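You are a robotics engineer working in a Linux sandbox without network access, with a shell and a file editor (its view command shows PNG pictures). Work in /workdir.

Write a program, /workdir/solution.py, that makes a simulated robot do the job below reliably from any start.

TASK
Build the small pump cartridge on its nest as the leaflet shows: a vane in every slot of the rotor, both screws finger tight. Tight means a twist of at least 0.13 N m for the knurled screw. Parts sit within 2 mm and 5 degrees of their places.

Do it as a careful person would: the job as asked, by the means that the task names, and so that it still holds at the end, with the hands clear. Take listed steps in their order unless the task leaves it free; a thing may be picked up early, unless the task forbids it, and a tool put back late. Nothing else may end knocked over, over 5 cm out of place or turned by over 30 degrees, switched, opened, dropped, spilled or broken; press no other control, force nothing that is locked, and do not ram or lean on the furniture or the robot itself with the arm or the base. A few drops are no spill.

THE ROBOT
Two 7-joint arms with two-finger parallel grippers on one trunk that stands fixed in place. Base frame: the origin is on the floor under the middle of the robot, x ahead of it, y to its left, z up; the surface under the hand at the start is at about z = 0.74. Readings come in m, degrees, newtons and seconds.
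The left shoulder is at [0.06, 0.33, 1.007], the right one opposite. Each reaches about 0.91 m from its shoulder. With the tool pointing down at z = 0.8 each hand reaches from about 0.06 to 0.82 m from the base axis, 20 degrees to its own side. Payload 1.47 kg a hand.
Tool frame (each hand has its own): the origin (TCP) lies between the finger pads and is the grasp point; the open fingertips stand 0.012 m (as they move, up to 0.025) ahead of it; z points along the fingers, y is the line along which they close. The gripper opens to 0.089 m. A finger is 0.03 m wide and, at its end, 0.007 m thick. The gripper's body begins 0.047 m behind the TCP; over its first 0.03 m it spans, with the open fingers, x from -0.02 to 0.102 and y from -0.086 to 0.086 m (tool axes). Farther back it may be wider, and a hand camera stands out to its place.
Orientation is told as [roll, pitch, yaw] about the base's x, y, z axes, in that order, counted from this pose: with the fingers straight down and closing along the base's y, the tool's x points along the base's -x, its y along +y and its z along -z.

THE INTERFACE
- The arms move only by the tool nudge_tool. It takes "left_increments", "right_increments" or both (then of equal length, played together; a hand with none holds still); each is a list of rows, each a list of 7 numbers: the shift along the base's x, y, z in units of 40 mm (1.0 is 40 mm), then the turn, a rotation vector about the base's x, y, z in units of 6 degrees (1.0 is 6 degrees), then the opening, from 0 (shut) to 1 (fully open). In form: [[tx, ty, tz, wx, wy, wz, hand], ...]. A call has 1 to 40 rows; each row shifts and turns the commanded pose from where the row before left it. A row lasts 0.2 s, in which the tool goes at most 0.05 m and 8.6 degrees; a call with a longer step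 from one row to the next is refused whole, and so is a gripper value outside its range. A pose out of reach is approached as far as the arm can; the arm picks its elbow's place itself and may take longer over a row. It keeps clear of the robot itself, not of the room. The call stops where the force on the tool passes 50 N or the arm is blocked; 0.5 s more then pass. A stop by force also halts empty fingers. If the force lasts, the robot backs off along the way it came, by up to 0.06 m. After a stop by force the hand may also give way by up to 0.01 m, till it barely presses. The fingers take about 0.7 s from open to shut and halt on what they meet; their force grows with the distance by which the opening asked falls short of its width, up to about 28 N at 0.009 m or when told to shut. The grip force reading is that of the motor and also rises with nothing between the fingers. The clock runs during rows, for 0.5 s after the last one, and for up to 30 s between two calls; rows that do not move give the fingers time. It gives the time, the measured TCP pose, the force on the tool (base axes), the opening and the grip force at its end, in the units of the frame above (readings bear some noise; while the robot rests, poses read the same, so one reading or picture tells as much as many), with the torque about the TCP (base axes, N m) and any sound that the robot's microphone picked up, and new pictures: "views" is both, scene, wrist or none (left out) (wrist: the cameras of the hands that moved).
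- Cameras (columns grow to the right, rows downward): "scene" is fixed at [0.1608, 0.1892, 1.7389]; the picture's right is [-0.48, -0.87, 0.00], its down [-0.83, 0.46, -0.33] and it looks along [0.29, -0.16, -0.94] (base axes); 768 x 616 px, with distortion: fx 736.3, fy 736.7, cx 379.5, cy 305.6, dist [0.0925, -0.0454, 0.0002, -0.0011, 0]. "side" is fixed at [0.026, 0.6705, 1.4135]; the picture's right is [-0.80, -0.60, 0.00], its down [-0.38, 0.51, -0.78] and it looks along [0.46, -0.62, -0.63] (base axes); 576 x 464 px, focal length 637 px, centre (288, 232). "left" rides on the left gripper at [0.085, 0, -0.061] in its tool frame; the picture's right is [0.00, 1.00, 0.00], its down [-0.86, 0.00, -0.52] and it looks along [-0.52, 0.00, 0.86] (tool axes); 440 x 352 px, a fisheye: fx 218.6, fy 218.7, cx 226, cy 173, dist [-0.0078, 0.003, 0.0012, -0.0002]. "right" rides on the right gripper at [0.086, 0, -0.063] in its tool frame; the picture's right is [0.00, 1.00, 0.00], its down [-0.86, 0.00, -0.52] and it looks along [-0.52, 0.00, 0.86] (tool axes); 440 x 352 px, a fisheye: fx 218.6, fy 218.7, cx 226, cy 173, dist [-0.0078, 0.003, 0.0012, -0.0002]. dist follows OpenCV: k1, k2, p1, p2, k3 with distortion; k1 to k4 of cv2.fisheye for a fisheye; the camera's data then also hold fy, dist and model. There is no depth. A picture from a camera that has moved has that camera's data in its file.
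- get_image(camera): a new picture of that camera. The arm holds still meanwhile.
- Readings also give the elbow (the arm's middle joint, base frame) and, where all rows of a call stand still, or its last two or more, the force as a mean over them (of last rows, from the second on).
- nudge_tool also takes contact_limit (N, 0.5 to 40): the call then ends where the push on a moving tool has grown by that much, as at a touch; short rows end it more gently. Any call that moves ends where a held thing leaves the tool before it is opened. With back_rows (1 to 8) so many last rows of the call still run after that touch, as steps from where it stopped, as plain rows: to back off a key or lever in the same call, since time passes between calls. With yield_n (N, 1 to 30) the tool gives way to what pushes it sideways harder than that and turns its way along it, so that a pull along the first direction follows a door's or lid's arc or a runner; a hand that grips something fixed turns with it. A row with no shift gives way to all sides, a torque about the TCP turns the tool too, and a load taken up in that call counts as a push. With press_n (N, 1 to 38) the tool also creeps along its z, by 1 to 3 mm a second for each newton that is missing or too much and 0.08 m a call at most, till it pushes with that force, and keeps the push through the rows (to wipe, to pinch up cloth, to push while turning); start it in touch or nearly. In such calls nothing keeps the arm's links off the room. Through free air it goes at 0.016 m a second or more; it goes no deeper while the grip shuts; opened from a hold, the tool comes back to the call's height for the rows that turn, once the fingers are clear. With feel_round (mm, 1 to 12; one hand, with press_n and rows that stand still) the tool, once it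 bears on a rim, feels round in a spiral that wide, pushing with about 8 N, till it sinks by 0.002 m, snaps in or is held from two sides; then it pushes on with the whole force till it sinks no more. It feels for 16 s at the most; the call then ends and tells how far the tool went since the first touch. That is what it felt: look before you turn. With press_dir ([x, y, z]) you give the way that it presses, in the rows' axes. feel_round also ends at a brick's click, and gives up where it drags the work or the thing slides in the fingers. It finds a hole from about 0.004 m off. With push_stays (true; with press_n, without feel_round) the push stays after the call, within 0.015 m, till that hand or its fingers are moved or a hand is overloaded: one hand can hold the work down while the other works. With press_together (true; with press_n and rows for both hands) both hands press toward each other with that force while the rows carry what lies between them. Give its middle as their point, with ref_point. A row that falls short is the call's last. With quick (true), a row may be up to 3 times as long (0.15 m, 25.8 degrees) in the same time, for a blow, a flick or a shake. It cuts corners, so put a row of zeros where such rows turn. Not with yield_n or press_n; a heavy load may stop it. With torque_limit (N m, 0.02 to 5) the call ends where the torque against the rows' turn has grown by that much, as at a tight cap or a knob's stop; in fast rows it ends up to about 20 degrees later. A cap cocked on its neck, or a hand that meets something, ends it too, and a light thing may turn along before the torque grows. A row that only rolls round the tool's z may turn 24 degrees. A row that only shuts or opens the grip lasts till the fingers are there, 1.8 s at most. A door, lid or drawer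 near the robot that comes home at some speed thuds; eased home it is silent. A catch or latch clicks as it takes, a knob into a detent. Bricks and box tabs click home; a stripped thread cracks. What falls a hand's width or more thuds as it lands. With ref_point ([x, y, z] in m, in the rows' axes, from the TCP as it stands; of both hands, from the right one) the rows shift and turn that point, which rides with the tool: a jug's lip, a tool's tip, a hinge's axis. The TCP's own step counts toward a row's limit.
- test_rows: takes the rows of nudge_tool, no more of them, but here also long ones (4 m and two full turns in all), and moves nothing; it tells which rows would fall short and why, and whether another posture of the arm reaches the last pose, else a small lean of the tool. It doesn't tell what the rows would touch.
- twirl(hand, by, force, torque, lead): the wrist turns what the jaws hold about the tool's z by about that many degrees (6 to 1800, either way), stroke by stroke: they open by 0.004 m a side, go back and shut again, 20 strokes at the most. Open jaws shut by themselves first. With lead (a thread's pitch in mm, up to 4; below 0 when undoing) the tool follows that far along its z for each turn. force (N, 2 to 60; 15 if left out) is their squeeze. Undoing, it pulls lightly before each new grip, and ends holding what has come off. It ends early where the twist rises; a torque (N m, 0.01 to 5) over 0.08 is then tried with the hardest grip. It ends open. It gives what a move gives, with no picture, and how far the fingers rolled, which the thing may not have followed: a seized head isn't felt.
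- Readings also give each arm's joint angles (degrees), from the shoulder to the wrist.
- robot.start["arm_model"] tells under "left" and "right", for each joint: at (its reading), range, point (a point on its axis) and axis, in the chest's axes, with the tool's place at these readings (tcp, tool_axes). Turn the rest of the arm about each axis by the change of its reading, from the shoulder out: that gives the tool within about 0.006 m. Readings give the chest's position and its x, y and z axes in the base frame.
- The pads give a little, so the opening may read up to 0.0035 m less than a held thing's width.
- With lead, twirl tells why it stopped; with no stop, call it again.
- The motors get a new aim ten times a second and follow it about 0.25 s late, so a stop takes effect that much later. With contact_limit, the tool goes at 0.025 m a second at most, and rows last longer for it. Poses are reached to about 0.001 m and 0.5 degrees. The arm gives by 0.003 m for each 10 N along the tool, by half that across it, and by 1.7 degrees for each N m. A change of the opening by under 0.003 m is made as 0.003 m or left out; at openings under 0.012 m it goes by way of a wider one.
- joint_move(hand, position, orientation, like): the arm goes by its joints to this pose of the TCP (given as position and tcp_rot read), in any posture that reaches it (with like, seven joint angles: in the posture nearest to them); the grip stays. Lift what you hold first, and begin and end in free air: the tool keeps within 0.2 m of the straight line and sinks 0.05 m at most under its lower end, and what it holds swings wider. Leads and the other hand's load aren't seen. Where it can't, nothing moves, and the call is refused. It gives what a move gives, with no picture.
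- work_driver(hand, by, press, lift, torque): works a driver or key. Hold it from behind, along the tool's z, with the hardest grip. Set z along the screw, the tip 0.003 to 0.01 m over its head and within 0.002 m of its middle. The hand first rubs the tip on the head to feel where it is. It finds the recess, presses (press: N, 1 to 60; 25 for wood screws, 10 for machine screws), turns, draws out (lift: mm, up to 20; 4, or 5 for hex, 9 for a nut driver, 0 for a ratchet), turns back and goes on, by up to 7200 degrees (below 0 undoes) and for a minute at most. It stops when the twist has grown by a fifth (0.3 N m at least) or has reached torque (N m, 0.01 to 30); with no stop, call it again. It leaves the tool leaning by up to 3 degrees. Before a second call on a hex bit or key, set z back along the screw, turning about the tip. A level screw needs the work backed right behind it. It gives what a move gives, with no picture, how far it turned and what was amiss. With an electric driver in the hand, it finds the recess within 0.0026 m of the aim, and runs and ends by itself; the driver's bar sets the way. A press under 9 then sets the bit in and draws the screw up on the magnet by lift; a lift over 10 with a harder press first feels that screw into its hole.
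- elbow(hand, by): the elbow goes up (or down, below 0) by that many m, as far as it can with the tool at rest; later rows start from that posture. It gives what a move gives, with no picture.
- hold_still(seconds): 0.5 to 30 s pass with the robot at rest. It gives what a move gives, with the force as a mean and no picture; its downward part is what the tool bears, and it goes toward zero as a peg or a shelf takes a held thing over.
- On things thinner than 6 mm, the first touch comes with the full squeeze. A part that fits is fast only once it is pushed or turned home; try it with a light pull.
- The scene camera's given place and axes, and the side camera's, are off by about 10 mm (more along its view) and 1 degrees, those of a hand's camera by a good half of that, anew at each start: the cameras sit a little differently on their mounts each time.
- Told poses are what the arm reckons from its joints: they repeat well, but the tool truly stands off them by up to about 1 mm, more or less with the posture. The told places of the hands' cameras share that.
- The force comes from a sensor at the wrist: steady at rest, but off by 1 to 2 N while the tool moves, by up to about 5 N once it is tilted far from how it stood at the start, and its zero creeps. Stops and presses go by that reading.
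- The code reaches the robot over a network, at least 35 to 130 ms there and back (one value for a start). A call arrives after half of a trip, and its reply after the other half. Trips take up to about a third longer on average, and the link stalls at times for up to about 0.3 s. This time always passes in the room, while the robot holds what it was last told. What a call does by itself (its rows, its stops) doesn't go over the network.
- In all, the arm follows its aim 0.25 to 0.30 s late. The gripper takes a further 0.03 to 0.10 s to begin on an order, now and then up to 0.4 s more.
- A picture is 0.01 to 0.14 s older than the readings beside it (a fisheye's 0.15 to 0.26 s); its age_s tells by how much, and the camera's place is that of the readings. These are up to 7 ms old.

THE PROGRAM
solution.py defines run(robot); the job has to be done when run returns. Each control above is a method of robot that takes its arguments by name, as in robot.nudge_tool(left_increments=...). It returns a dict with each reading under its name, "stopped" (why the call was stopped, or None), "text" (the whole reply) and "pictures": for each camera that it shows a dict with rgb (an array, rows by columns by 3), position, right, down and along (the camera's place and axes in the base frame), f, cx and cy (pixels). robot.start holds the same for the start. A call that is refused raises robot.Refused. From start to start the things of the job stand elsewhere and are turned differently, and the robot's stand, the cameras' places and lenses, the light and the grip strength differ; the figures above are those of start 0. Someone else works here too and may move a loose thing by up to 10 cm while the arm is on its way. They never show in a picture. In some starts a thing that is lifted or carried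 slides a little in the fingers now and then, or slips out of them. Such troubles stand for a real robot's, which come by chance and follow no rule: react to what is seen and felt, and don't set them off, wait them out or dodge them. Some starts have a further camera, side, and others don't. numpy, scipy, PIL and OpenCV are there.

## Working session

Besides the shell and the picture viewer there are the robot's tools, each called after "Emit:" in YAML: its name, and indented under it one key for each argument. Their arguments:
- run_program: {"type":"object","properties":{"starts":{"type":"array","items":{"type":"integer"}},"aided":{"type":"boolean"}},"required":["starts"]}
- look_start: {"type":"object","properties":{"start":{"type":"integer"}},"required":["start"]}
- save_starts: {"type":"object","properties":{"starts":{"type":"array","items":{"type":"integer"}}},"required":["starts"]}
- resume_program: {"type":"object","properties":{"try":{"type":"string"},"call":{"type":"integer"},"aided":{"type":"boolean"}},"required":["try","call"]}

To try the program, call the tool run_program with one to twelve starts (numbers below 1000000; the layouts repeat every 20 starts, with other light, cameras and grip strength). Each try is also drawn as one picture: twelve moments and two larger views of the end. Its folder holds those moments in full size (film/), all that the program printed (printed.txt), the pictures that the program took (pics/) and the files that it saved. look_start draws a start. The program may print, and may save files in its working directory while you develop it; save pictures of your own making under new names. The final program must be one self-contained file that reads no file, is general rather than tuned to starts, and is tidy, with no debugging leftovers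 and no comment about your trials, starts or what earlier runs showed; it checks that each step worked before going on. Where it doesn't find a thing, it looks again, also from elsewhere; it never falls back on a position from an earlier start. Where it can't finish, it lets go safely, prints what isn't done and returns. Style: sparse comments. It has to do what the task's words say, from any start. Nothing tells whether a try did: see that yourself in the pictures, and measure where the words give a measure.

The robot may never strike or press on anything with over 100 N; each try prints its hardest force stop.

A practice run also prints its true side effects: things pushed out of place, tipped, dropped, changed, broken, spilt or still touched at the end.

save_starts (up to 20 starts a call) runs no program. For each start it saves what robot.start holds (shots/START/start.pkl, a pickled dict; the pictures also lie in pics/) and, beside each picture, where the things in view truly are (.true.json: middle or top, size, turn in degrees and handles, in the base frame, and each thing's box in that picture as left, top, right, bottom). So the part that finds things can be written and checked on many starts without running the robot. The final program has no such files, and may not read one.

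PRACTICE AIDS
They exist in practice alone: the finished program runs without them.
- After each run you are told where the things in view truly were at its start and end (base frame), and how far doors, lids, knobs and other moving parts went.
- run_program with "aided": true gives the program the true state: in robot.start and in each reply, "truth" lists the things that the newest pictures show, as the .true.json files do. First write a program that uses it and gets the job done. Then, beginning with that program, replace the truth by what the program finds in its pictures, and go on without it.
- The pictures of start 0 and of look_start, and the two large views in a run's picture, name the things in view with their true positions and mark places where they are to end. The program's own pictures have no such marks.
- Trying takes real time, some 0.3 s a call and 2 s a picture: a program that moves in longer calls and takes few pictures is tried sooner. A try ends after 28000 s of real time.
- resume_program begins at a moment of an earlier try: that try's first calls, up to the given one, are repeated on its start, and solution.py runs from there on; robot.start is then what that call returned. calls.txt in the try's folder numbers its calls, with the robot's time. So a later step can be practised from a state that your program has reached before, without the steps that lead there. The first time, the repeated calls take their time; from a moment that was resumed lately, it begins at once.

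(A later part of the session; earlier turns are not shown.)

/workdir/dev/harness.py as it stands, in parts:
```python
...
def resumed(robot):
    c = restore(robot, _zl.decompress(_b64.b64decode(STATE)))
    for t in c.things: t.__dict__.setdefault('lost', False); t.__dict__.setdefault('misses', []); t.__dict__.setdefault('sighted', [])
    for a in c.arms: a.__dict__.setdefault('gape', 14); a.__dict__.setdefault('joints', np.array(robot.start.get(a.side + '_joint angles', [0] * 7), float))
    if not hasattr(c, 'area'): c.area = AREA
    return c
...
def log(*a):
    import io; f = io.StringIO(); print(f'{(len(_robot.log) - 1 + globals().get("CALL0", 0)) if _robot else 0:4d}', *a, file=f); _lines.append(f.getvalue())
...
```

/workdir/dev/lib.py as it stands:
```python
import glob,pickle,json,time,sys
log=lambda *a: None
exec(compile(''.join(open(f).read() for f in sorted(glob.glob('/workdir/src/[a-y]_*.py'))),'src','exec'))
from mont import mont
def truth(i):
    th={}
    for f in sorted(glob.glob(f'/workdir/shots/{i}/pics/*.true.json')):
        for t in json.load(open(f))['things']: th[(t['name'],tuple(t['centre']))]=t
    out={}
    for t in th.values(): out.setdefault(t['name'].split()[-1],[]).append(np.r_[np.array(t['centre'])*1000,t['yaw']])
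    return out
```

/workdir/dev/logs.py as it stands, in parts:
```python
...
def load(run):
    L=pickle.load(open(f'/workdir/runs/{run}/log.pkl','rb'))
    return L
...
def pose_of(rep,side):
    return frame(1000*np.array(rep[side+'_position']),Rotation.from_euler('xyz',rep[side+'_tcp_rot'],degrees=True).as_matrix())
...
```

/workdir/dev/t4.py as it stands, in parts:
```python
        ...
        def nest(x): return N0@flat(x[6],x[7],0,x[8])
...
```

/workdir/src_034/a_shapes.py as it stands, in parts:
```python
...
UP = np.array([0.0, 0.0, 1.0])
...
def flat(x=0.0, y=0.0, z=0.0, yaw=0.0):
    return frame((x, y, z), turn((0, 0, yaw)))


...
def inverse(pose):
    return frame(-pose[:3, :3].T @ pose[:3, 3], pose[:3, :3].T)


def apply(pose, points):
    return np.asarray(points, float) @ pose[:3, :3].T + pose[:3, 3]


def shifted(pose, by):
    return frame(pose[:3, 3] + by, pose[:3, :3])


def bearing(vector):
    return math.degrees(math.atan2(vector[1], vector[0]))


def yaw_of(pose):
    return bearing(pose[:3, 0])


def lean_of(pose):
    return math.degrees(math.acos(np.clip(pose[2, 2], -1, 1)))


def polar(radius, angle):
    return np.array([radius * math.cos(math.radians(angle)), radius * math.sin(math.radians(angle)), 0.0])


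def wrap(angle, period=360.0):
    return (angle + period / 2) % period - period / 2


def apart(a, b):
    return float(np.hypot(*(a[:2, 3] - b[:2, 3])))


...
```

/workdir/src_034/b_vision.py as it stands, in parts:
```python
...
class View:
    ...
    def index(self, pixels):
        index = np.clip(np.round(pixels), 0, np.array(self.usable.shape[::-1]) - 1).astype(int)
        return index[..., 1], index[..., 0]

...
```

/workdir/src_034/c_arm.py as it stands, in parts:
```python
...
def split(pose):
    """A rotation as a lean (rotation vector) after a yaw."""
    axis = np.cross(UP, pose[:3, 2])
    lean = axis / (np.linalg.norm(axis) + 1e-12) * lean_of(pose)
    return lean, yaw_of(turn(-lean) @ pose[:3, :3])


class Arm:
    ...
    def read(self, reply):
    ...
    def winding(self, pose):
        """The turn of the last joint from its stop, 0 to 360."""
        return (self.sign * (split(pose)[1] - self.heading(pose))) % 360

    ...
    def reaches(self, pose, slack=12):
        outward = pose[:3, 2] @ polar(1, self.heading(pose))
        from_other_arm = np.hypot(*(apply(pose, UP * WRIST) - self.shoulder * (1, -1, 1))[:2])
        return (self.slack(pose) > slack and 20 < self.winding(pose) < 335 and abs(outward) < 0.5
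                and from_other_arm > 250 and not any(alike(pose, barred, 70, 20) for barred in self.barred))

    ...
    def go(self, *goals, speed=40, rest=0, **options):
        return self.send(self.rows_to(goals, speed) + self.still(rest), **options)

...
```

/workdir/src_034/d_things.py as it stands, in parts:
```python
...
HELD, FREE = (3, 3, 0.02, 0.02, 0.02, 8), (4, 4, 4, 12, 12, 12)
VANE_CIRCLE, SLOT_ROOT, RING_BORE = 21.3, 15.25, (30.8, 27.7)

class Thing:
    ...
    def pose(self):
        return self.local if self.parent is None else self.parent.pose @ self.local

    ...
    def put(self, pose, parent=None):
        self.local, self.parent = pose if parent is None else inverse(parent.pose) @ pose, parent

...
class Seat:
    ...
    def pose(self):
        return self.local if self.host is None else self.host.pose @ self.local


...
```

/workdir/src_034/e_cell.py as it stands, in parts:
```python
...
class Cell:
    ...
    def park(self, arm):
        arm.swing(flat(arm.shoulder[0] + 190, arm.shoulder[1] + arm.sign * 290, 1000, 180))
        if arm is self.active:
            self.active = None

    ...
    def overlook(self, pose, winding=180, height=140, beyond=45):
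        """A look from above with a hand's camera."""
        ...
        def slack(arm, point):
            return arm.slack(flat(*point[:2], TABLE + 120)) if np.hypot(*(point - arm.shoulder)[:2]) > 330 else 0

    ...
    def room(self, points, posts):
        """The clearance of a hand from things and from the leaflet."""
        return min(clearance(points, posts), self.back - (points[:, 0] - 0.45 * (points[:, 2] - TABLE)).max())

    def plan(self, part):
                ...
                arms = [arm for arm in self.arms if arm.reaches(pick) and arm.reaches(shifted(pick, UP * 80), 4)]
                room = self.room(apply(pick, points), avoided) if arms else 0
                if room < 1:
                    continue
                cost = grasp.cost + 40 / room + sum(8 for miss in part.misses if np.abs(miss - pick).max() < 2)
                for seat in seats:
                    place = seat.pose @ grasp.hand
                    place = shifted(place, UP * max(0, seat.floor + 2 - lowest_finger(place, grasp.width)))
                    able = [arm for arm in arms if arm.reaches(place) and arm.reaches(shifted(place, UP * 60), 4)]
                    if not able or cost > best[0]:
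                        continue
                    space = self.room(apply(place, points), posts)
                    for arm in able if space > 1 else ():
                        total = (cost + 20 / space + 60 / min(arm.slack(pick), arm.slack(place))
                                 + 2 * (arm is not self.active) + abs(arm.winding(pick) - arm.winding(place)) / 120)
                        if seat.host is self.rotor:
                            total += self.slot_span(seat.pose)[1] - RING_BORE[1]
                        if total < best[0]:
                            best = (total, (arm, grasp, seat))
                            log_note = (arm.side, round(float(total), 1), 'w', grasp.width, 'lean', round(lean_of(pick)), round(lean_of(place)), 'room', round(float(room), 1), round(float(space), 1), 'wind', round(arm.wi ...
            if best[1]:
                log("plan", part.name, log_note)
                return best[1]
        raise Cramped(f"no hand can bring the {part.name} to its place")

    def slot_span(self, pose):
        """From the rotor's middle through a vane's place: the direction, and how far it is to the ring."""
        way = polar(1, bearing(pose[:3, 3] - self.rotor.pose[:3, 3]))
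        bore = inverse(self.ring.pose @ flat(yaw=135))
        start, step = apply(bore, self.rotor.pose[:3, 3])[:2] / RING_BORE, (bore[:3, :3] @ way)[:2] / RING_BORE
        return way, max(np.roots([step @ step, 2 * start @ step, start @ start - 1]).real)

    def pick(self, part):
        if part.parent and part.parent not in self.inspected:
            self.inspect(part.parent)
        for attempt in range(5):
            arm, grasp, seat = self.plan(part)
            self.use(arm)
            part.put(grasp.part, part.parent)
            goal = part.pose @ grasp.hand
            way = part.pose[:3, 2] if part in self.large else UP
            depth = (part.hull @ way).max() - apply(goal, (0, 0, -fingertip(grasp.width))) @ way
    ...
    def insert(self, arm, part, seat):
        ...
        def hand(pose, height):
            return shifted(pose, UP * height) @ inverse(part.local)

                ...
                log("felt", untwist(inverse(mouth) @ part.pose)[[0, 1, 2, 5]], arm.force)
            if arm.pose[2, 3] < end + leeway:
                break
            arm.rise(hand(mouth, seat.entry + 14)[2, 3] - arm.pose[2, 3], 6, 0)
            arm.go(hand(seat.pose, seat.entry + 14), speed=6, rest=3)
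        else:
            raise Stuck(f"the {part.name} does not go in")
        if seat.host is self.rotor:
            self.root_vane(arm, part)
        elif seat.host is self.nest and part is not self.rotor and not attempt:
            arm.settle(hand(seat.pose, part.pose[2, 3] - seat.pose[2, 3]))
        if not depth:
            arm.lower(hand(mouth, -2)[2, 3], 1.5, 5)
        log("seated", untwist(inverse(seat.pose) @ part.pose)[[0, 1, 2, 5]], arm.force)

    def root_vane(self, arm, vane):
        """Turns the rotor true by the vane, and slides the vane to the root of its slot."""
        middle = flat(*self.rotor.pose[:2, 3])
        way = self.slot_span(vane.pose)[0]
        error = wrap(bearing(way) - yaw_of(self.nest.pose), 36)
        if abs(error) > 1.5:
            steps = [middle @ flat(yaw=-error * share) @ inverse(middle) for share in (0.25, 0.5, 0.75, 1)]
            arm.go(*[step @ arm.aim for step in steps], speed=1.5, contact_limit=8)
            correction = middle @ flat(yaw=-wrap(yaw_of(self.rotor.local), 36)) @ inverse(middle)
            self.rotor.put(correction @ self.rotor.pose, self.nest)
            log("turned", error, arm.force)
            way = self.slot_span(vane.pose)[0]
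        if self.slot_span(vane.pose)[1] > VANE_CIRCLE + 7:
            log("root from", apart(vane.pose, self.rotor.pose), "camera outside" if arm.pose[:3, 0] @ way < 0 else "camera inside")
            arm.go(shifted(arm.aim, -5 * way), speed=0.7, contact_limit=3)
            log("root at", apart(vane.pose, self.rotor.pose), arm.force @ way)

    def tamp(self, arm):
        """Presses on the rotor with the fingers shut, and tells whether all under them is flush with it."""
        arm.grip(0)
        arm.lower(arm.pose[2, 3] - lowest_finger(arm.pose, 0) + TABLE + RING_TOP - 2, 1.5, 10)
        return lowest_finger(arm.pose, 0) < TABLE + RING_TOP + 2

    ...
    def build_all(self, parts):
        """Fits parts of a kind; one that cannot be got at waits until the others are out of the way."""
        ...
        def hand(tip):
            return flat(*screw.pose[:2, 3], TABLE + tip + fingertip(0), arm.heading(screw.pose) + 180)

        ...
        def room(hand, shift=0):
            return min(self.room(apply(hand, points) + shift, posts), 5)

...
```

```bash
cd /workdir; python3 - <<'P'
def sub(f,a,b):
    s=open(f).read(); assert s.count(a)==1,(f,a,s.count(a)); open(f,'w').write(s.replace(a,b))
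f='src/e_cell.py'
sub(f,'''                    able = [arm for arm in arms if arm.reaches(place) and arm.reaches(shifted(place, UP * 60), 4)]
                    if not able or cost > best[0]:
                        continue
                    space = self.room(apply(place, points), posts)
                    for arm in able if space > 1 else ():
                        total = (cost + 20 / space + 60 / min(arm.slack(pick), arm.slack(place))
                                 + 2 * (arm is not self.active) + abs(arm.winding(pick) - arm.winding(place)) / 120)
                        if seat.host is self.rotor:
                            total += self.slot_span(seat.pose)[1] - RING_BORE[1]
''','''                    path = [place] + [step @ place for step in self.swivel(seat.pose, 14) if seat.host is self.rotor]
                    if cost + len(path) > best[0]:
                        continue
                    able = [arm for arm in arms
                            if all(arm.reaches(at) and arm.reaches(shifted(at, UP * 60), 4) for at in path)]
                    space = min(self.room(apply(at, points), posts) for at in path) if able else 0
                    for arm in able if space > 1 else ():
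                        total = (cost + len(path) + 20 / space + 60 / min(arm.slack(pick), arm.slack(place))
                                 + 2 * (arm is not self.active) + abs(arm.winding(pick) - arm.winding(place)) / 120)
''')
s=open(f).read()
a=s.index('    def root_vane'); b=s.index('    def tamp')
s=s[:a]+'''    def index_rotor(self, arm, vane, seat):
        """Turns the rotor by a vane until the ring holds that at the root of its slot."""
        for _ in range(4):
            steps, way = self.swivel(vane.pose, 3), self.slot_span(vane.pose)[0]
            if not steps:
                return
            inward = way * np.clip(VANE_CIRCLE + 0.2 - apart(vane.pose, self.rotor.pose), -0.8, 0)
            goals = [step @ shifted(arm.aim, inward * k / len(steps)) for k, step in enumerate(steps, 1)]
            stopped = arm.go(*goals, speed=3, contact_limit=8)
            angle = bearing(self.slot_span(vane.pose)[0]) - bearing(self.slot_span(seat.pose)[0])
            self.rotor.put(self.rotor.pose @ flat(yaw=angle), self.nest)
            log("turned", round(wrap(angle), 1), bool(stopped), round(apart(vane.pose, self.rotor.pose), 1), arm.force)
            if not stopped:
                return

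'''+s[b:]
open(f,'w').write(s)
sub(f,'''            self.root_vane(arm, part)
''','''            self.index_rotor(arm, part, seat)
''')
sub(f,'''    def pick(self, part):
''','''    def swivel(self, slot, step):
        """The rotor's turn, in steps, that brings a slot to where the ring is the narrowest."""
        middle = flat(*self.rotor.pose[:2, 3])
        angle = wrap(yaw_of(self.nest.pose) + NARROWS - bearing(slot[:3, 3] - middle[:3, 3]), 180)
        angles = np.linspace(0, angle, round(abs(angle) / step) + 1)[1:]
        return [middle @ flat(yaw=angle) @ inverse(middle) for angle in angles]

    def pick(self, part):
''')
sub('src/d_things.py','VANE_CIRCLE, SLOT_ROOT, RING_BORE = 21.3, 15.25, (30.8, 27.7)','VANE_CIRCLE, SLOT_ROOT, RING_BORE, NARROWS = 21.3, 15.25, (30.8, 27.7), 36')
P
cat > dev/r7.py <<'P'

MAXCALLS = 400
def run(robot):
    c = resumed(robot)
    c.build_all(c.vanes)
    for w in (135, 225): c.overlook(c.nest.pose, w, 125, 10)
    c.park(c.active)
P
bash dev/build.sh dev/r7.py 032_start61 202; grep -n -B3 -A28 "def plan" src/e_cell.py | tail -34
```

```text
391-        """The clearance of a hand from things and from the leaflet."""
392-        return min(clearance(points, posts), self.back - (points[:, 0] - 0.45 * (points[:, 2] - TABLE)).max())
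393-
394:    def plan(self, part):
395-        """The best arm, grasp and seat for a part; after each miss at a fallen one, things get a wider berth."""
396-        posts, shapes = self.posts(part), functools.cache(hand_points)
397-        avoided, middle = posts.copy(), part.pose @ frame(part.kind.outline.middle)
398-        if not part.parent and part not in self.large:
399-            avoided[:, 5] += 2 * sum(apart(miss, middle) < 45 for miss in part.misses)
400-        for grasps, seats in self.ways(part):
401-            best = (math.inf, None)
402-            for grasp in sorted(grasps, key=lambda grasp: grasp.cost):
403-                if grasp.cost > best[0] - 3:
404-                    break
405-                pick, points = grasp.part @ grasp.hand, shapes(grasp.width, grasp.opening)
406-                arms = [arm for arm in self.arms if arm.reaches(pick) and arm.reaches(shifted(pick, UP * 80), 4)]
407-                room = self.room(apply(pick, points), avoided) if arms else 0
408-                if room < 1:
409-                    continue
410-                cost = grasp.cost + 40 / room + sum(8 for miss in part.misses if np.abs(miss - pick).max() < 2)
411-                for seat in seats:
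412-                    place = seat.pose @ grasp.hand
413-                    place = shifted(place, UP * max(0, seat.floor + 2 - lowest_finger(place, grasp.width)))
414-                    path = [place] + [step @ place for step in self.swivel(seat.pose, 14) if seat.host is self.rotor]
415-                    if cost + len(path) > best[0]:
416-                        continue
417-                    able = [arm for arm in arms
418-                            if all(arm.reaches(at) and arm.reaches(shifted(at, UP * 60), 4) for at in path)]
419-                    space = min(self.room(apply(at, points), posts) for at in path) if able else 0
420-                    for arm in able if space > 1 else ():
421-                        total = (cost + len(path) + 20 / space + 60 / min(arm.slack(pick), arm.slack(place))
422-                                 + 2 * (arm is not self.active) + abs(arm.winding(pick) - arm.winding(place)) / 120)
```

Emit:
resume_program:
  try: "032_start61"
  call: 202
  aided: true

```text
start 61: the program ran to its end; ended at 686 s after 161 calls; force stops 0; side effects: none; picture: runs/035_start61/film.png
truly, at the start (base frame, m): outlet plate middle [0.603, -0.002, 0.75], turned 171.0 degrees; small cam ring middle [0.373, -0.066, 0.752], turned -1.0 degrees; slotted rotor middle [0.563, 0.124, 0.752], turned -102.0 degrees; small vane middle [0.391, -0.155, 0.757], turned -13.0 degrees; small vane middle [0.384, -0.188, 0.757], turned -13.0 degrees; small vane middle [0.376, -0.221, 0.757], turned -13.0 degrees; small vane middle [0.369, -0.254, 0.757], turned -13.0 degrees; small vane middle [0.361, -0.287, 0.757], turned -13.0 degrees; small vane middle [0.43, -0.163, 0.757], turned -13.0 degrees; small vane middle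 [0.423, -0.197, 0.757], turned -13.0 degrees; small vane middle [0.415, -0.23, 0.757], turned -13.0 degrees; small vane middle [0.408, -0.263, 0.757], turned -13.0 degrees; small vane middle [0.4, -0.296, 0.757], turned -13.0 degrees; inlet cover middle [0.458, 0.204, 0.753], turned 93.0 degrees; short dowel middle [0.601, -0.104, 0.771], turned -115.0 degrees; short dowel middle [0.584, -0.14, 0.771], turned -115.0 degrees
truly, at the end (base frame, m): outlet plate middle [0.5, 0.0, 0.77], turned -91.0 degrees; small cam ring middle [0.5, 0.0, 0.792], turned 89.0 degrees; slotted rotor middle [0.5, 0.0, 0.792], turned 53.0 degrees; small vane middle [0.478, -0.007, 0.792], turned 13.0 degrees; small vane middle [0.521, -0.008, 0.792], turned -23.0 degrees; small vane middle [0.479, 0.007, 0.792], turned -21.0 degrees; small vane middle [0.512, -0.018, 0.792], turned 123.0 degrees; small vane middle [0.488, 0.017, 0.792], turned -56.0 degrees; small vane middle [0.499, -0.023, 0.792], turned 85.0 degrees; small vane middle [0.5, 0.023, 0.792], turned 87.0 degrees; small vane middle [0.514, 0.018, 0.792], turned -131.0 degrees; small vane middle [0.486, -0.018, 0.792], turned 49.0 degrees; small vane middle [0.521, 0.006, 0.792], turned -167.0 degrees; inlet cover middle [0.458, 0.204, 0.753], turned 93.0 degrees; short dowel middle [0.536, -0.001, 0.797], turned 170.0 degrees; short dowel middle [0.465, 0.001, 0.797], turned -1.0 degrees
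 real 235 cpu 2
```

```bash
cd /workdir; grep -v -E "measure (vane|ring)|grip" runs/035_start61/log.txt | cut -c1-170
```

```text
   0 # AREA [[373.0, -226.0], [603.0, 204.0]]
 202 # advance vane t 395.5
 202 plan vane ('right', 11.2, 'w', 4, 'lean', 0, 0, 'room', 7.3, 5.2, 'wind', 33, 89, 'rotor', [513.0, -17.0])
 210 measure rotor 0.69 [-0.05 -0.28 -1.56] [ -0.24  -0.58 -73.56]
 217 over [ 0.33  0.32 27.9   0.22] [ 0.  -0.2  0.1]
 218    push [0.54 0.71 3.8 ] [-2.6 -1.6  5.3] [0.01 0.07 0.02]
 219    push [0.75 0.8  3.8 ] [-2.5 -0.5  5.1] [0.03 0.08 0.01]
 221 down 0 [-0.49  0.44 13.6   0.22] [ 0.1  0.  -0.1]
 222 turned 1.3 False 21.1 [-0.6 -0.4  0. ]
 222 seated [ 0.2  -0.   13.3   1.53] [-0.6 -0.4  0. ]
 225 truth [('vane', [0.513, -0.017, 0.792], -54.0, 0)]
 225 # advance vane t 432.7
 225 plan vane ('right', 14.4, 'w', 4, 'lean', 0, 0, 'room', 7.3, 5.2, 'wind', 208, 125, 'rotor', [501.0, -22.0])
 233 measure rotor 0.7 [0.05 0.22 0.18] [ -0.01  -0.56 -72.09]
 235 over [ 0.1   0.23 26.1   0.15] [-0.1  0.   0.1]
 237 down 0 [-1.1   0.23 14.    0.15] [ 0.   0.1 -0.2]
 238 turned 36.1 False 21.6 [-0.7 -0.5 -0.2]
 238 seated [ 0.3   0.   14.   -0.49] [-0.7 -0.5 -0.2]
 241 truth [('vane', [0.513, -0.018, 0.792], 124.0, 0)]
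 241 # advance vane t 464.8
 241 plan vane ('right', 11.3, 'w', 4, 'lean', 0, 0, 'room', 7.3, 5.2, 'wind', 203, 273, 'rotor', [488.0, 17.0])
 249 measure rotor 0.57 [-0.15 -0.06 -1.15] [ -0.17  -0.53 -37.1 ]
 251 over [ 0.35  0.13 26.8   0.06] [ 0.  -0.1 -0.1]
 253 down 0 [ 0.26  0.18 14.2   0.06] [ 0.  -0.1  0. ]
 253 seated [ 0.61  0.18 14.2   0.06] [ 0.  -0.1  0. ]
 256 truth [('vane', [0.488, 0.017, 0.792], -55.0, 0)]
 256 # advance vane t 493.1
 256 plan vane ('right', 14.3, 'w', 4, 'lean', 0, 0, 'room', 7.3, 5.2, 'wind', 198, 126, 'rotor', [500.0, -22.0])
 264 measure rotor 0.7 [0.42 0.12 0.45] [  0.24  -0.69 -36.65]
 266 over [ 0.36 -0.24 26.8  -0.09] [ 0.2  0.  -0.1]
 268 down 0 [ 0.26 -0.2  14.3  -0.09] [-0.1 -0.1  0.1]
 269 turned 37.8 False 21.4 [-0.7 -0.7  0. ]
 269 seated [ 0.11  0.   14.8  -0.34] [-0.7 -0.7  0. ]
 272 truth [('vane', [0.513, -0.017, 0.792], 127.0, 0)]
 272 # advance vane t 523.2
 272 plan vane ('right', 11.2, 'w', 4, 'lean', 0, 0, 'room', 7.3, 5.2, 'wind', 220, 272, 'rotor', [488.0, 17.0])
 280 measure rotor 0.59 [-0.21  0.01 -0.83] [ 0.03 -0.68  0.36]
 281 over [ 0.3   0.15 26.7  -0.11] [ 0.  -0.1  0.1]
 283 down 0 [ 0.18 -0.07 14.7  -0.11] [ 0.   0.  -0.1]
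 283 seated [ 0.46 -0.07 14.7  -0.11] [ 0.   0.  -0.1]
 286 truth [('vane', [0.487, 0.018, 0.792], -54.0, 0)]
 286 # advance vane t 550.0
 286 plan vane ('right', 14.4, 'w', 4, 'lean', 0, 0, 'room', 7.3, 5.2, 'wind', 216, 305, 'rotor', [501.0, -22.0])
 294 measure rotor 0.55 [-0.39  0.46 -0.16] [-0.36 -0.22  0.2 ]
 297 over [ 0.41  0.32 26.3   0.16] [0.2 0.  0. ]
 299 down 0 [-0.19  0.16 13.9   0.16] [ 0.7 -0.1  0. ]
 300 turned 34.9 False 21.2 [-0.7 -0.2 -0.1]
 300 seated [ 0.12  0.   14.2   1.47] [-0.7 -0.2 -0.1]
 303 truth [('vane', [0.512, -0.018, 0.792], -53.0, 0)]
 303 # advance vane t 579.9
 303 plan vane ('right', 11.3, 'w', 4, 'lean', 0, 0, 'room', 7.3, 5.2, 'wind', 212, 274, 'rotor', [488.0, 17.0])
 311 measure rotor 0.68 [-0.35 -0.19 -1.52] [-0.54 -0.58 33.56]
 312 over [ 0.14  0.03 26.5  -0.  ] [ 0.  -0.1  0.3]
 314 down 0 [ 0.11 -0.19 13.4  -0.  ] [ 0.1 -0.2  0.3]
 315 turned 2.1 False 21.4 [0.4 0.2 0.2]
 315 seated [ 0.06 -0.   13.9   0.89] [0.4 0.2 0.2]
 318 truth [('vane', [0.488, 0.018, 0.792], -55.0, 0)]
 318 # advance vane t 605.4
 318 plan vane ('right', 14.4, 'w', 4, 'lean', 0, 0, 'room', 7.3, 5.2, 'wind', 206, 125, 'rotor', [500.0, -22.0])
 326 measure rotor 0.72 [ 0.62  0.22 -0.43] [-0.16 -0.04 35.24]
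 332 over [-0.29  0.05 25.7   0.12] [ 0.2 -0.1  0.1]
 334 down 0 [ 0.4   0.56 14.8   0.12] [ 0.2 -0.1 -0.1]
 335 turned 35.9 False 21.1 [-0.7 -0.9  0.2]
 335 seated [-0.18  0.   14.8  -0.42] [-0.7 -0.9  0.2]
 338 truth [('vane', [0.512, -0.018, 0.792], 123.0, 0)]
 338 # advance vane t 639.2
 338 plan vane ('right', 11.3, 'w', 4, 'lean', 0, 0, 'room', 7.3, 5.2, 'wind', 201, 274, 'rotor', [488.0, 17.0])
 346 measure rotor 0.59 [-0.24 -0.07 -2.31] [-0.17 -0.3  68.87]
 351 over [ 0.43 -0.08 26.6  -0.21] [-0.1 -0.2 -0.1]
 353 down 0 [ 0.48  0.42 14.5  -0.21] [ 0.  -0.5  0. ]
 354 turned 4.2 False 21.3 [0.9 0.  0.3]
 354 seated [ 0.03  0.   14.3  -2.46] [0.9 0.  0.3]
 357 truth [('vane', [0.488, 0.017, 0.792], -56.0, 0)]
 363 swing right [-56. -25.  -1. 136.  -0.  69. -56.] 0.4
```

```bash
cd /workdir/dev; cat > vr2.py <<'P'
from logs import *
out=[]
runs=[r for r in sorted(glob.glob('/workdir/runs/0*_start*')) if glob.glob(r+'/log.pkl')]
if len(sys.argv)>1: runs=[r for r in runs if r.split('/')[-1][:3] in sys.argv[1:]]
for run in runs:
    name=run.split('/')[-1]
    try: L=load(name)
    except Exception: continue
    if not L[0][2].get('truth'): continue
    centre=None
    for i in range(2,len(L)-2):
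        t=L[i][2].get('truth') or []
        rot=[x for x in t if 'rotor' in x['name'] and abs(x['centre'][2]-0.792)<0.001]
        if rot: centre=np.round(np.array(rot[0]['centre'][:2])*1000/50)*50
        n,kw,r=L[i]
        if n!='nudge_tool' or centre is None: continue
        side='left' if 'left_increments' in kw else 'right'
        rows=np.array(kw[side+'_increments']); p=L[i-1][2]
        if np.abs(rows[:,:6]).sum()>0 or not 0.1<rows[-1,6]<0.2 or p.get(side+'_gripper_width',1)>0.006: continue
        held=[x for x in p.get('truth') or [] if 'vane' in x['name'] and 0.797<x['centre'][2]<0.812 and np.hypot(*(np.array(x['centre'][:2])*1000-centre))<27]
        if not held: continue
        v=np.array(held[0]['centre'][:2])*1000-centre
        after=[np.array(x['centre'][:2])*1000-centre for x in L[i+2][2].get('truth') or [] if 'vane' in x['name'] and abs(x['centre'][2]-0.792)<0.0015]
        after=[a for a in after if abs(wrap(bearing(a)-bearing(v)))<15 and np.hypot(*a)<27]
        if not after: continue
        way=polar(1,bearing(v)); hand=pose_of(p,side); pk=L[i-1][1]; prow=np.array(pk.get(side+'_increments',[[0]*7]))[:,:3].sum(0)*40
        out.append(dict(run=name,i=i,dir=round(bearing(v))%180,r0=np.hypot(*v),r1=np.hypot(*after[0]),tilt=held[0]['tilt'],z=held[0]['centre'][2]*1000-792,
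             f=np.array(p[side+'_wrist_force'])@way,ft=np.array(p[side+'_wrist_force'])@polar(1,bearing(v)+90),root=prow@way<-3,off=(hand[:2,3]-centre)@way[:2]-np.hypot(*v),camout=hand[:3,0]@way<0,lean=lean_of(hand),stop=bool(p['stopped'])))
pickle.dump(out,open('vr2.pkl','wb'))
print(len(out))
wide=[o for o in out if 5<o['dir']<70]
for root in (False,True):
    s=[o for o in wide if o['root']==root]; d=np.array([o['r1']-o['r0'] for o in s])
    if len(s): print('root',root,len(s),'r0',np.percentile([o['r0'] for o in s],[5,50,95]),'r1',np.histogram([o['r1'] for o in s],np.arange(19.5,26.6,1))[0],'d',np.histogram(d,np.arange(-3.5,4.6,1))[0])
for o in wide:
    if o['r1']>23.2 or o['tilt']>1: print({k:(round(float(v),1) if not isinstance(v,str) else v) for k,v in o.items()})
P
python3 vr2.py
```

```text
661
root True 254 r0 [20.   20.81 21.19] r1 [  7 164  42  21  18   2   0] d [  0   0   1 116  90  22  12  13]
{'run': '011_start0', 'i': 291.0, 'dir': 17.0, 'r0': 20.9, 'r1': 24.4, 'tilt': 0.0, 'z': 15.0, 'f': 1.0, 'ft': 0.4, 'root': 1.0, 'off': -9.7, 'camout': 1.0, 'lean': 0.2, 'stop': 1.0}
{'run': '011_start0', 'i': 326.0, 'dir': 20.0, 'r0': 20.2, 'r1': 23.4, 'tilt': 0.0, 'z': 15.0, 'f': 0.8, 'ft': -0.3, 'root': 1.0, 'off': -9.6, 'camout': 1.0, 'lean': 0.1, 'stop': 1.0}
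{'run': '011_start14', 'i': 269.0, 'dir': 55.0, 'r0': 20.8, 'r1': 25.0, 'tilt': 0.0, 'z': 15.0, 'f': 1.1, 'ft': -0.4, 'root': 1.0, 'off': 0.1, 'camout': 0.0, 'lean': 0.2, 'stop': 1.0}
{'run': '013_start5', 'i': 312.0, 'dir': 55.0, 'r0': 20.8, 'r1': 24.4, 'tilt': 0.0, 'z': 15.0, 'f': 0.5, 'ft': 0.6, 'root': 1.0, 'off': -0.4, 'camout': 1.0, 'lean': 0.1, 'stop': 1.0}
{'run': '013_start9', 'i': 277.0, 'dir': 18.0, 'r0': 19.9, 'r1': 24.4, 'tilt': 0.0, 'z': 14.0, 'f': 0.5, 'ft': -0.3, 'root': 1.0, 'off': -8.7, 'camout': 1.0, 'lean': 0.2, 'stop': 1.0}
{'run': '013_start9', 'i': 307.0, 'dir': 20.0, 'r0': 20.2, 'r1': 24.4, 'tilt': 0.0, 'z': 14.0, 'f': 1.1, 'ft': 0.1, 'root': 1.0, 'off': -9.9, 'camout': 0.0, 'lean': 0.0, 'stop': 1.0}
{'run': '015_start12', 'i': 255.0, 'dir': 55.0, 'r0': 20.8, 'r1': 24.4, 'tilt': 0.0, 'z': 14.0, 'f': 1.1, 'ft': -0.5, 'root': 1.0, 'off': -0.3, 'camout': 1.0, 'lean': 0.3, 'stop': 1.0}
{'run': '015_start22', 'i': 246.0, 'dir': 55.0, 'r0': 20.8, 'r1': 24.4, 'tilt': 0.0, 'z': 14.0, 'f': 1.8, 'ft': 0.0, 'root': 1.0, 'off': -0.7, 'camout': 0.0, 'lean': 0.1, 'stop': 1.0}
{'run': '015_start24', 'i': 292.0, 'dir': 55.0, 'r0': 20.8, 'r1': 25.0, 'tilt': 0.0, 'z': 13.0, 'f': 0.2, 'ft': 0.1, 'root': 1.0, 'off': -0.5, 'camout': 0.0, 'lean': 0.3, 'stop': 1.0}
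{'run': '017_start3', 'i': 41.0, 'dir': 17.0, 'r0': 20.9, 'r1': 23.1, 'tilt': 180.0, 'z': 14.0, 'f': 0.8, 'ft': -0.1, 'root': 1.0, 'off': -9.6, 'camout': 0.0, 'lean': 0.2, 'stop': 1.0}
{'run': '018_start1', 'i': 304.0, 'dir': 55.0, 'r0': 20.8, 'r1': 23.6, 'tilt': 0.0, 'z': 14.0, 'f': 1.4, 'ft': 0.8, 'root': 1.0, 'off': 0.5, 'camout': 1.0, 'lean': 0.4, 'stop': 1.0}
{'run': '018_start12', 'i': 499.0, 'dir': 55.0, 'r0': 20.8, 'r1': 24.4, 'tilt': 0.0, 'z': 15.0, 'f': 1.2, 'ft': -0.1, 'root': 1.0, 'off': 0.3, 'camout': 1.0, 'lean': 0.0, 'stop': 1.0}
{'run': '018_start20', 'i': 345.0, 'dir': 17.0, 'r0': 20.9, 'r1': 24.0, 'tilt': 0.0, 'z': 15.0, 'f': 2.0, 'ft': 0.9, 'root': 1.0, 'off': -8.0, 'camout': 1.0, 'lean': 0.1, 'stop': 1.0}
{'run': '018_start24', 'i': 293.0, 'dir': 55.0, 'r0': 20.8, 'r1': 24.4, 'tilt': 0.0, 'z': 14.0, 'f': 1.9, 'ft': -0.1, 'root': 1.0, 'off': 0.7, 'camout': 1.0, 'lean': 0.4, 'stop': 1.0}
{'run': '018_start3', 'i': 228.0, 'dir': 55.0, 'r0': 20.8, 'r1': 23.6, 'tilt': 0.0, 'z': 14.0, 'f': 0.2, 'ft': -1.0, 'root': 1.0, 'off': -0.3, 'camout': 0.0, 'lean': 0.2, 'stop': 1.0}
{'run': '018_start3', 'i': 560.0, 'dir': 17.0, 'r0': 20.9, 'r1': 20.9, 'tilt': 180.0, 'z': 14.0, 'f': 0.8, 'ft': 0.8, 'root': 1.0, 'off': -9.6, 'camout': 0.0, 'lean': 0.1, 'stop': 1.0}
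{'run': '018_start6', 'i': 286.0, 'dir': 53.0, 'r0': 20.0, 'r1': 24.4, 'tilt': 0.0, 'z': 14.0, 'f': 1.3, 'ft': 0.3, 'root': 1.0, 'off': 1.0, 'camout': 0.0, 'lean': 0.2, 'stop': 1.0}
{'run': '023_start1', 'i': 331.0, 'dir': 17.0, 'r0': 20.9, 'r1': 24.0, 'tilt': 0.0, 'z': 14.0, 'f': 1.3, 'ft': 1.0, 'root': 1.0, 'off': -10.2, 'camout': 1.0, 'lean': 0.1, 'stop': 1.0}
{'run': '023_start13', 'i': 1490.0, 'dir': 53.0, 'r0': 20.0, 'r1': 23.6, 'tilt': 180.0, 'z': 14.0, 'f': 3.3, 'ft': 0.3, 'root': 1.0, 'off': 0.4, 'camout': 1.0, 'lean': 0.2, 'stop': 0.0}
{'run': '023_start9', 'i': 528.0, 'dir': 17.0, 'r0': 20.9, 'r1': 23.4, 'tilt': 0.0, 'z': 15.0, 'f': 1.3, 'ft': 0.6, 'root': 1.0, 'off': -11.9, 'camout': 1.0, 'lean': 5.9, 'stop': 1.0}
{'run': '024_start6', 'i': 325.0, 'dir': 55.0, 'r0': 20.8, 'r1': 23.6, 'tilt': 0.0, 'z': 14.0, 'f': 0.1, 'ft': -0.1, 'root': 1.0, 'off': -1.1, 'camout': 0.0, 'lean': 0.1, 'stop': 1.0}
{'run': '028_start11', 'i': 599.0, 'dir': 55.0, 'r0': 20.8, 'r1': 24.4, 'tilt': 0.0, 'z': 14.0, 'f': 1.7, 'ft': -1.2, 'root': 1.0, 'off': -0.1, 'camout': 1.0, 'lean': 0.2, 'stop': 1.0}
{'run': '028_start11', 'i': 635.0, 'dir': 20.0, 'r0': 20.2, 'r1': 24.4, 'tilt': 0.0, 'z': 14.0, 'f': -0.5, 'ft': 0.8, 'root': 1.0, 'off': -9.8, 'camout': 0.0, 'lean': 0.1, 'stop': 1.0}
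{'run': '028_start14', 'i': 494.0, 'dir': 14.0, 'r0': 20.6, 'r1': 23.8, 'tilt': 0.0, 'z': 15.0, 'f': 0.4, 'ft': -0.7, 'root': 1.0, 'off': -9.0, 'camout': 1.0, 'lean': 0.1, 'stop': 1.0}
```

```bash
cd /workdir; cp dev/final_034.py solution.py; cp src_034/*.py src/; wc -l src/*.py; ls runs | tail -8; grep -n "root_vane" src/*.py
```

```text
  212 src/a_shapes.py
  289 src/b_vision.py
  230 src/c_arm.py
  196 src/d_things.py
  892 src/e_cell.py
   42 src/f_run.py
 1861 total
034_start67
034_start68
034_start69
034_start70
034_start71
034_start72
034_start73
035_start61
src/e_cell.py:557:            self.root_vane(arm, part)
src/e_cell.py:564:    def root_vane(self, arm, vane):
```

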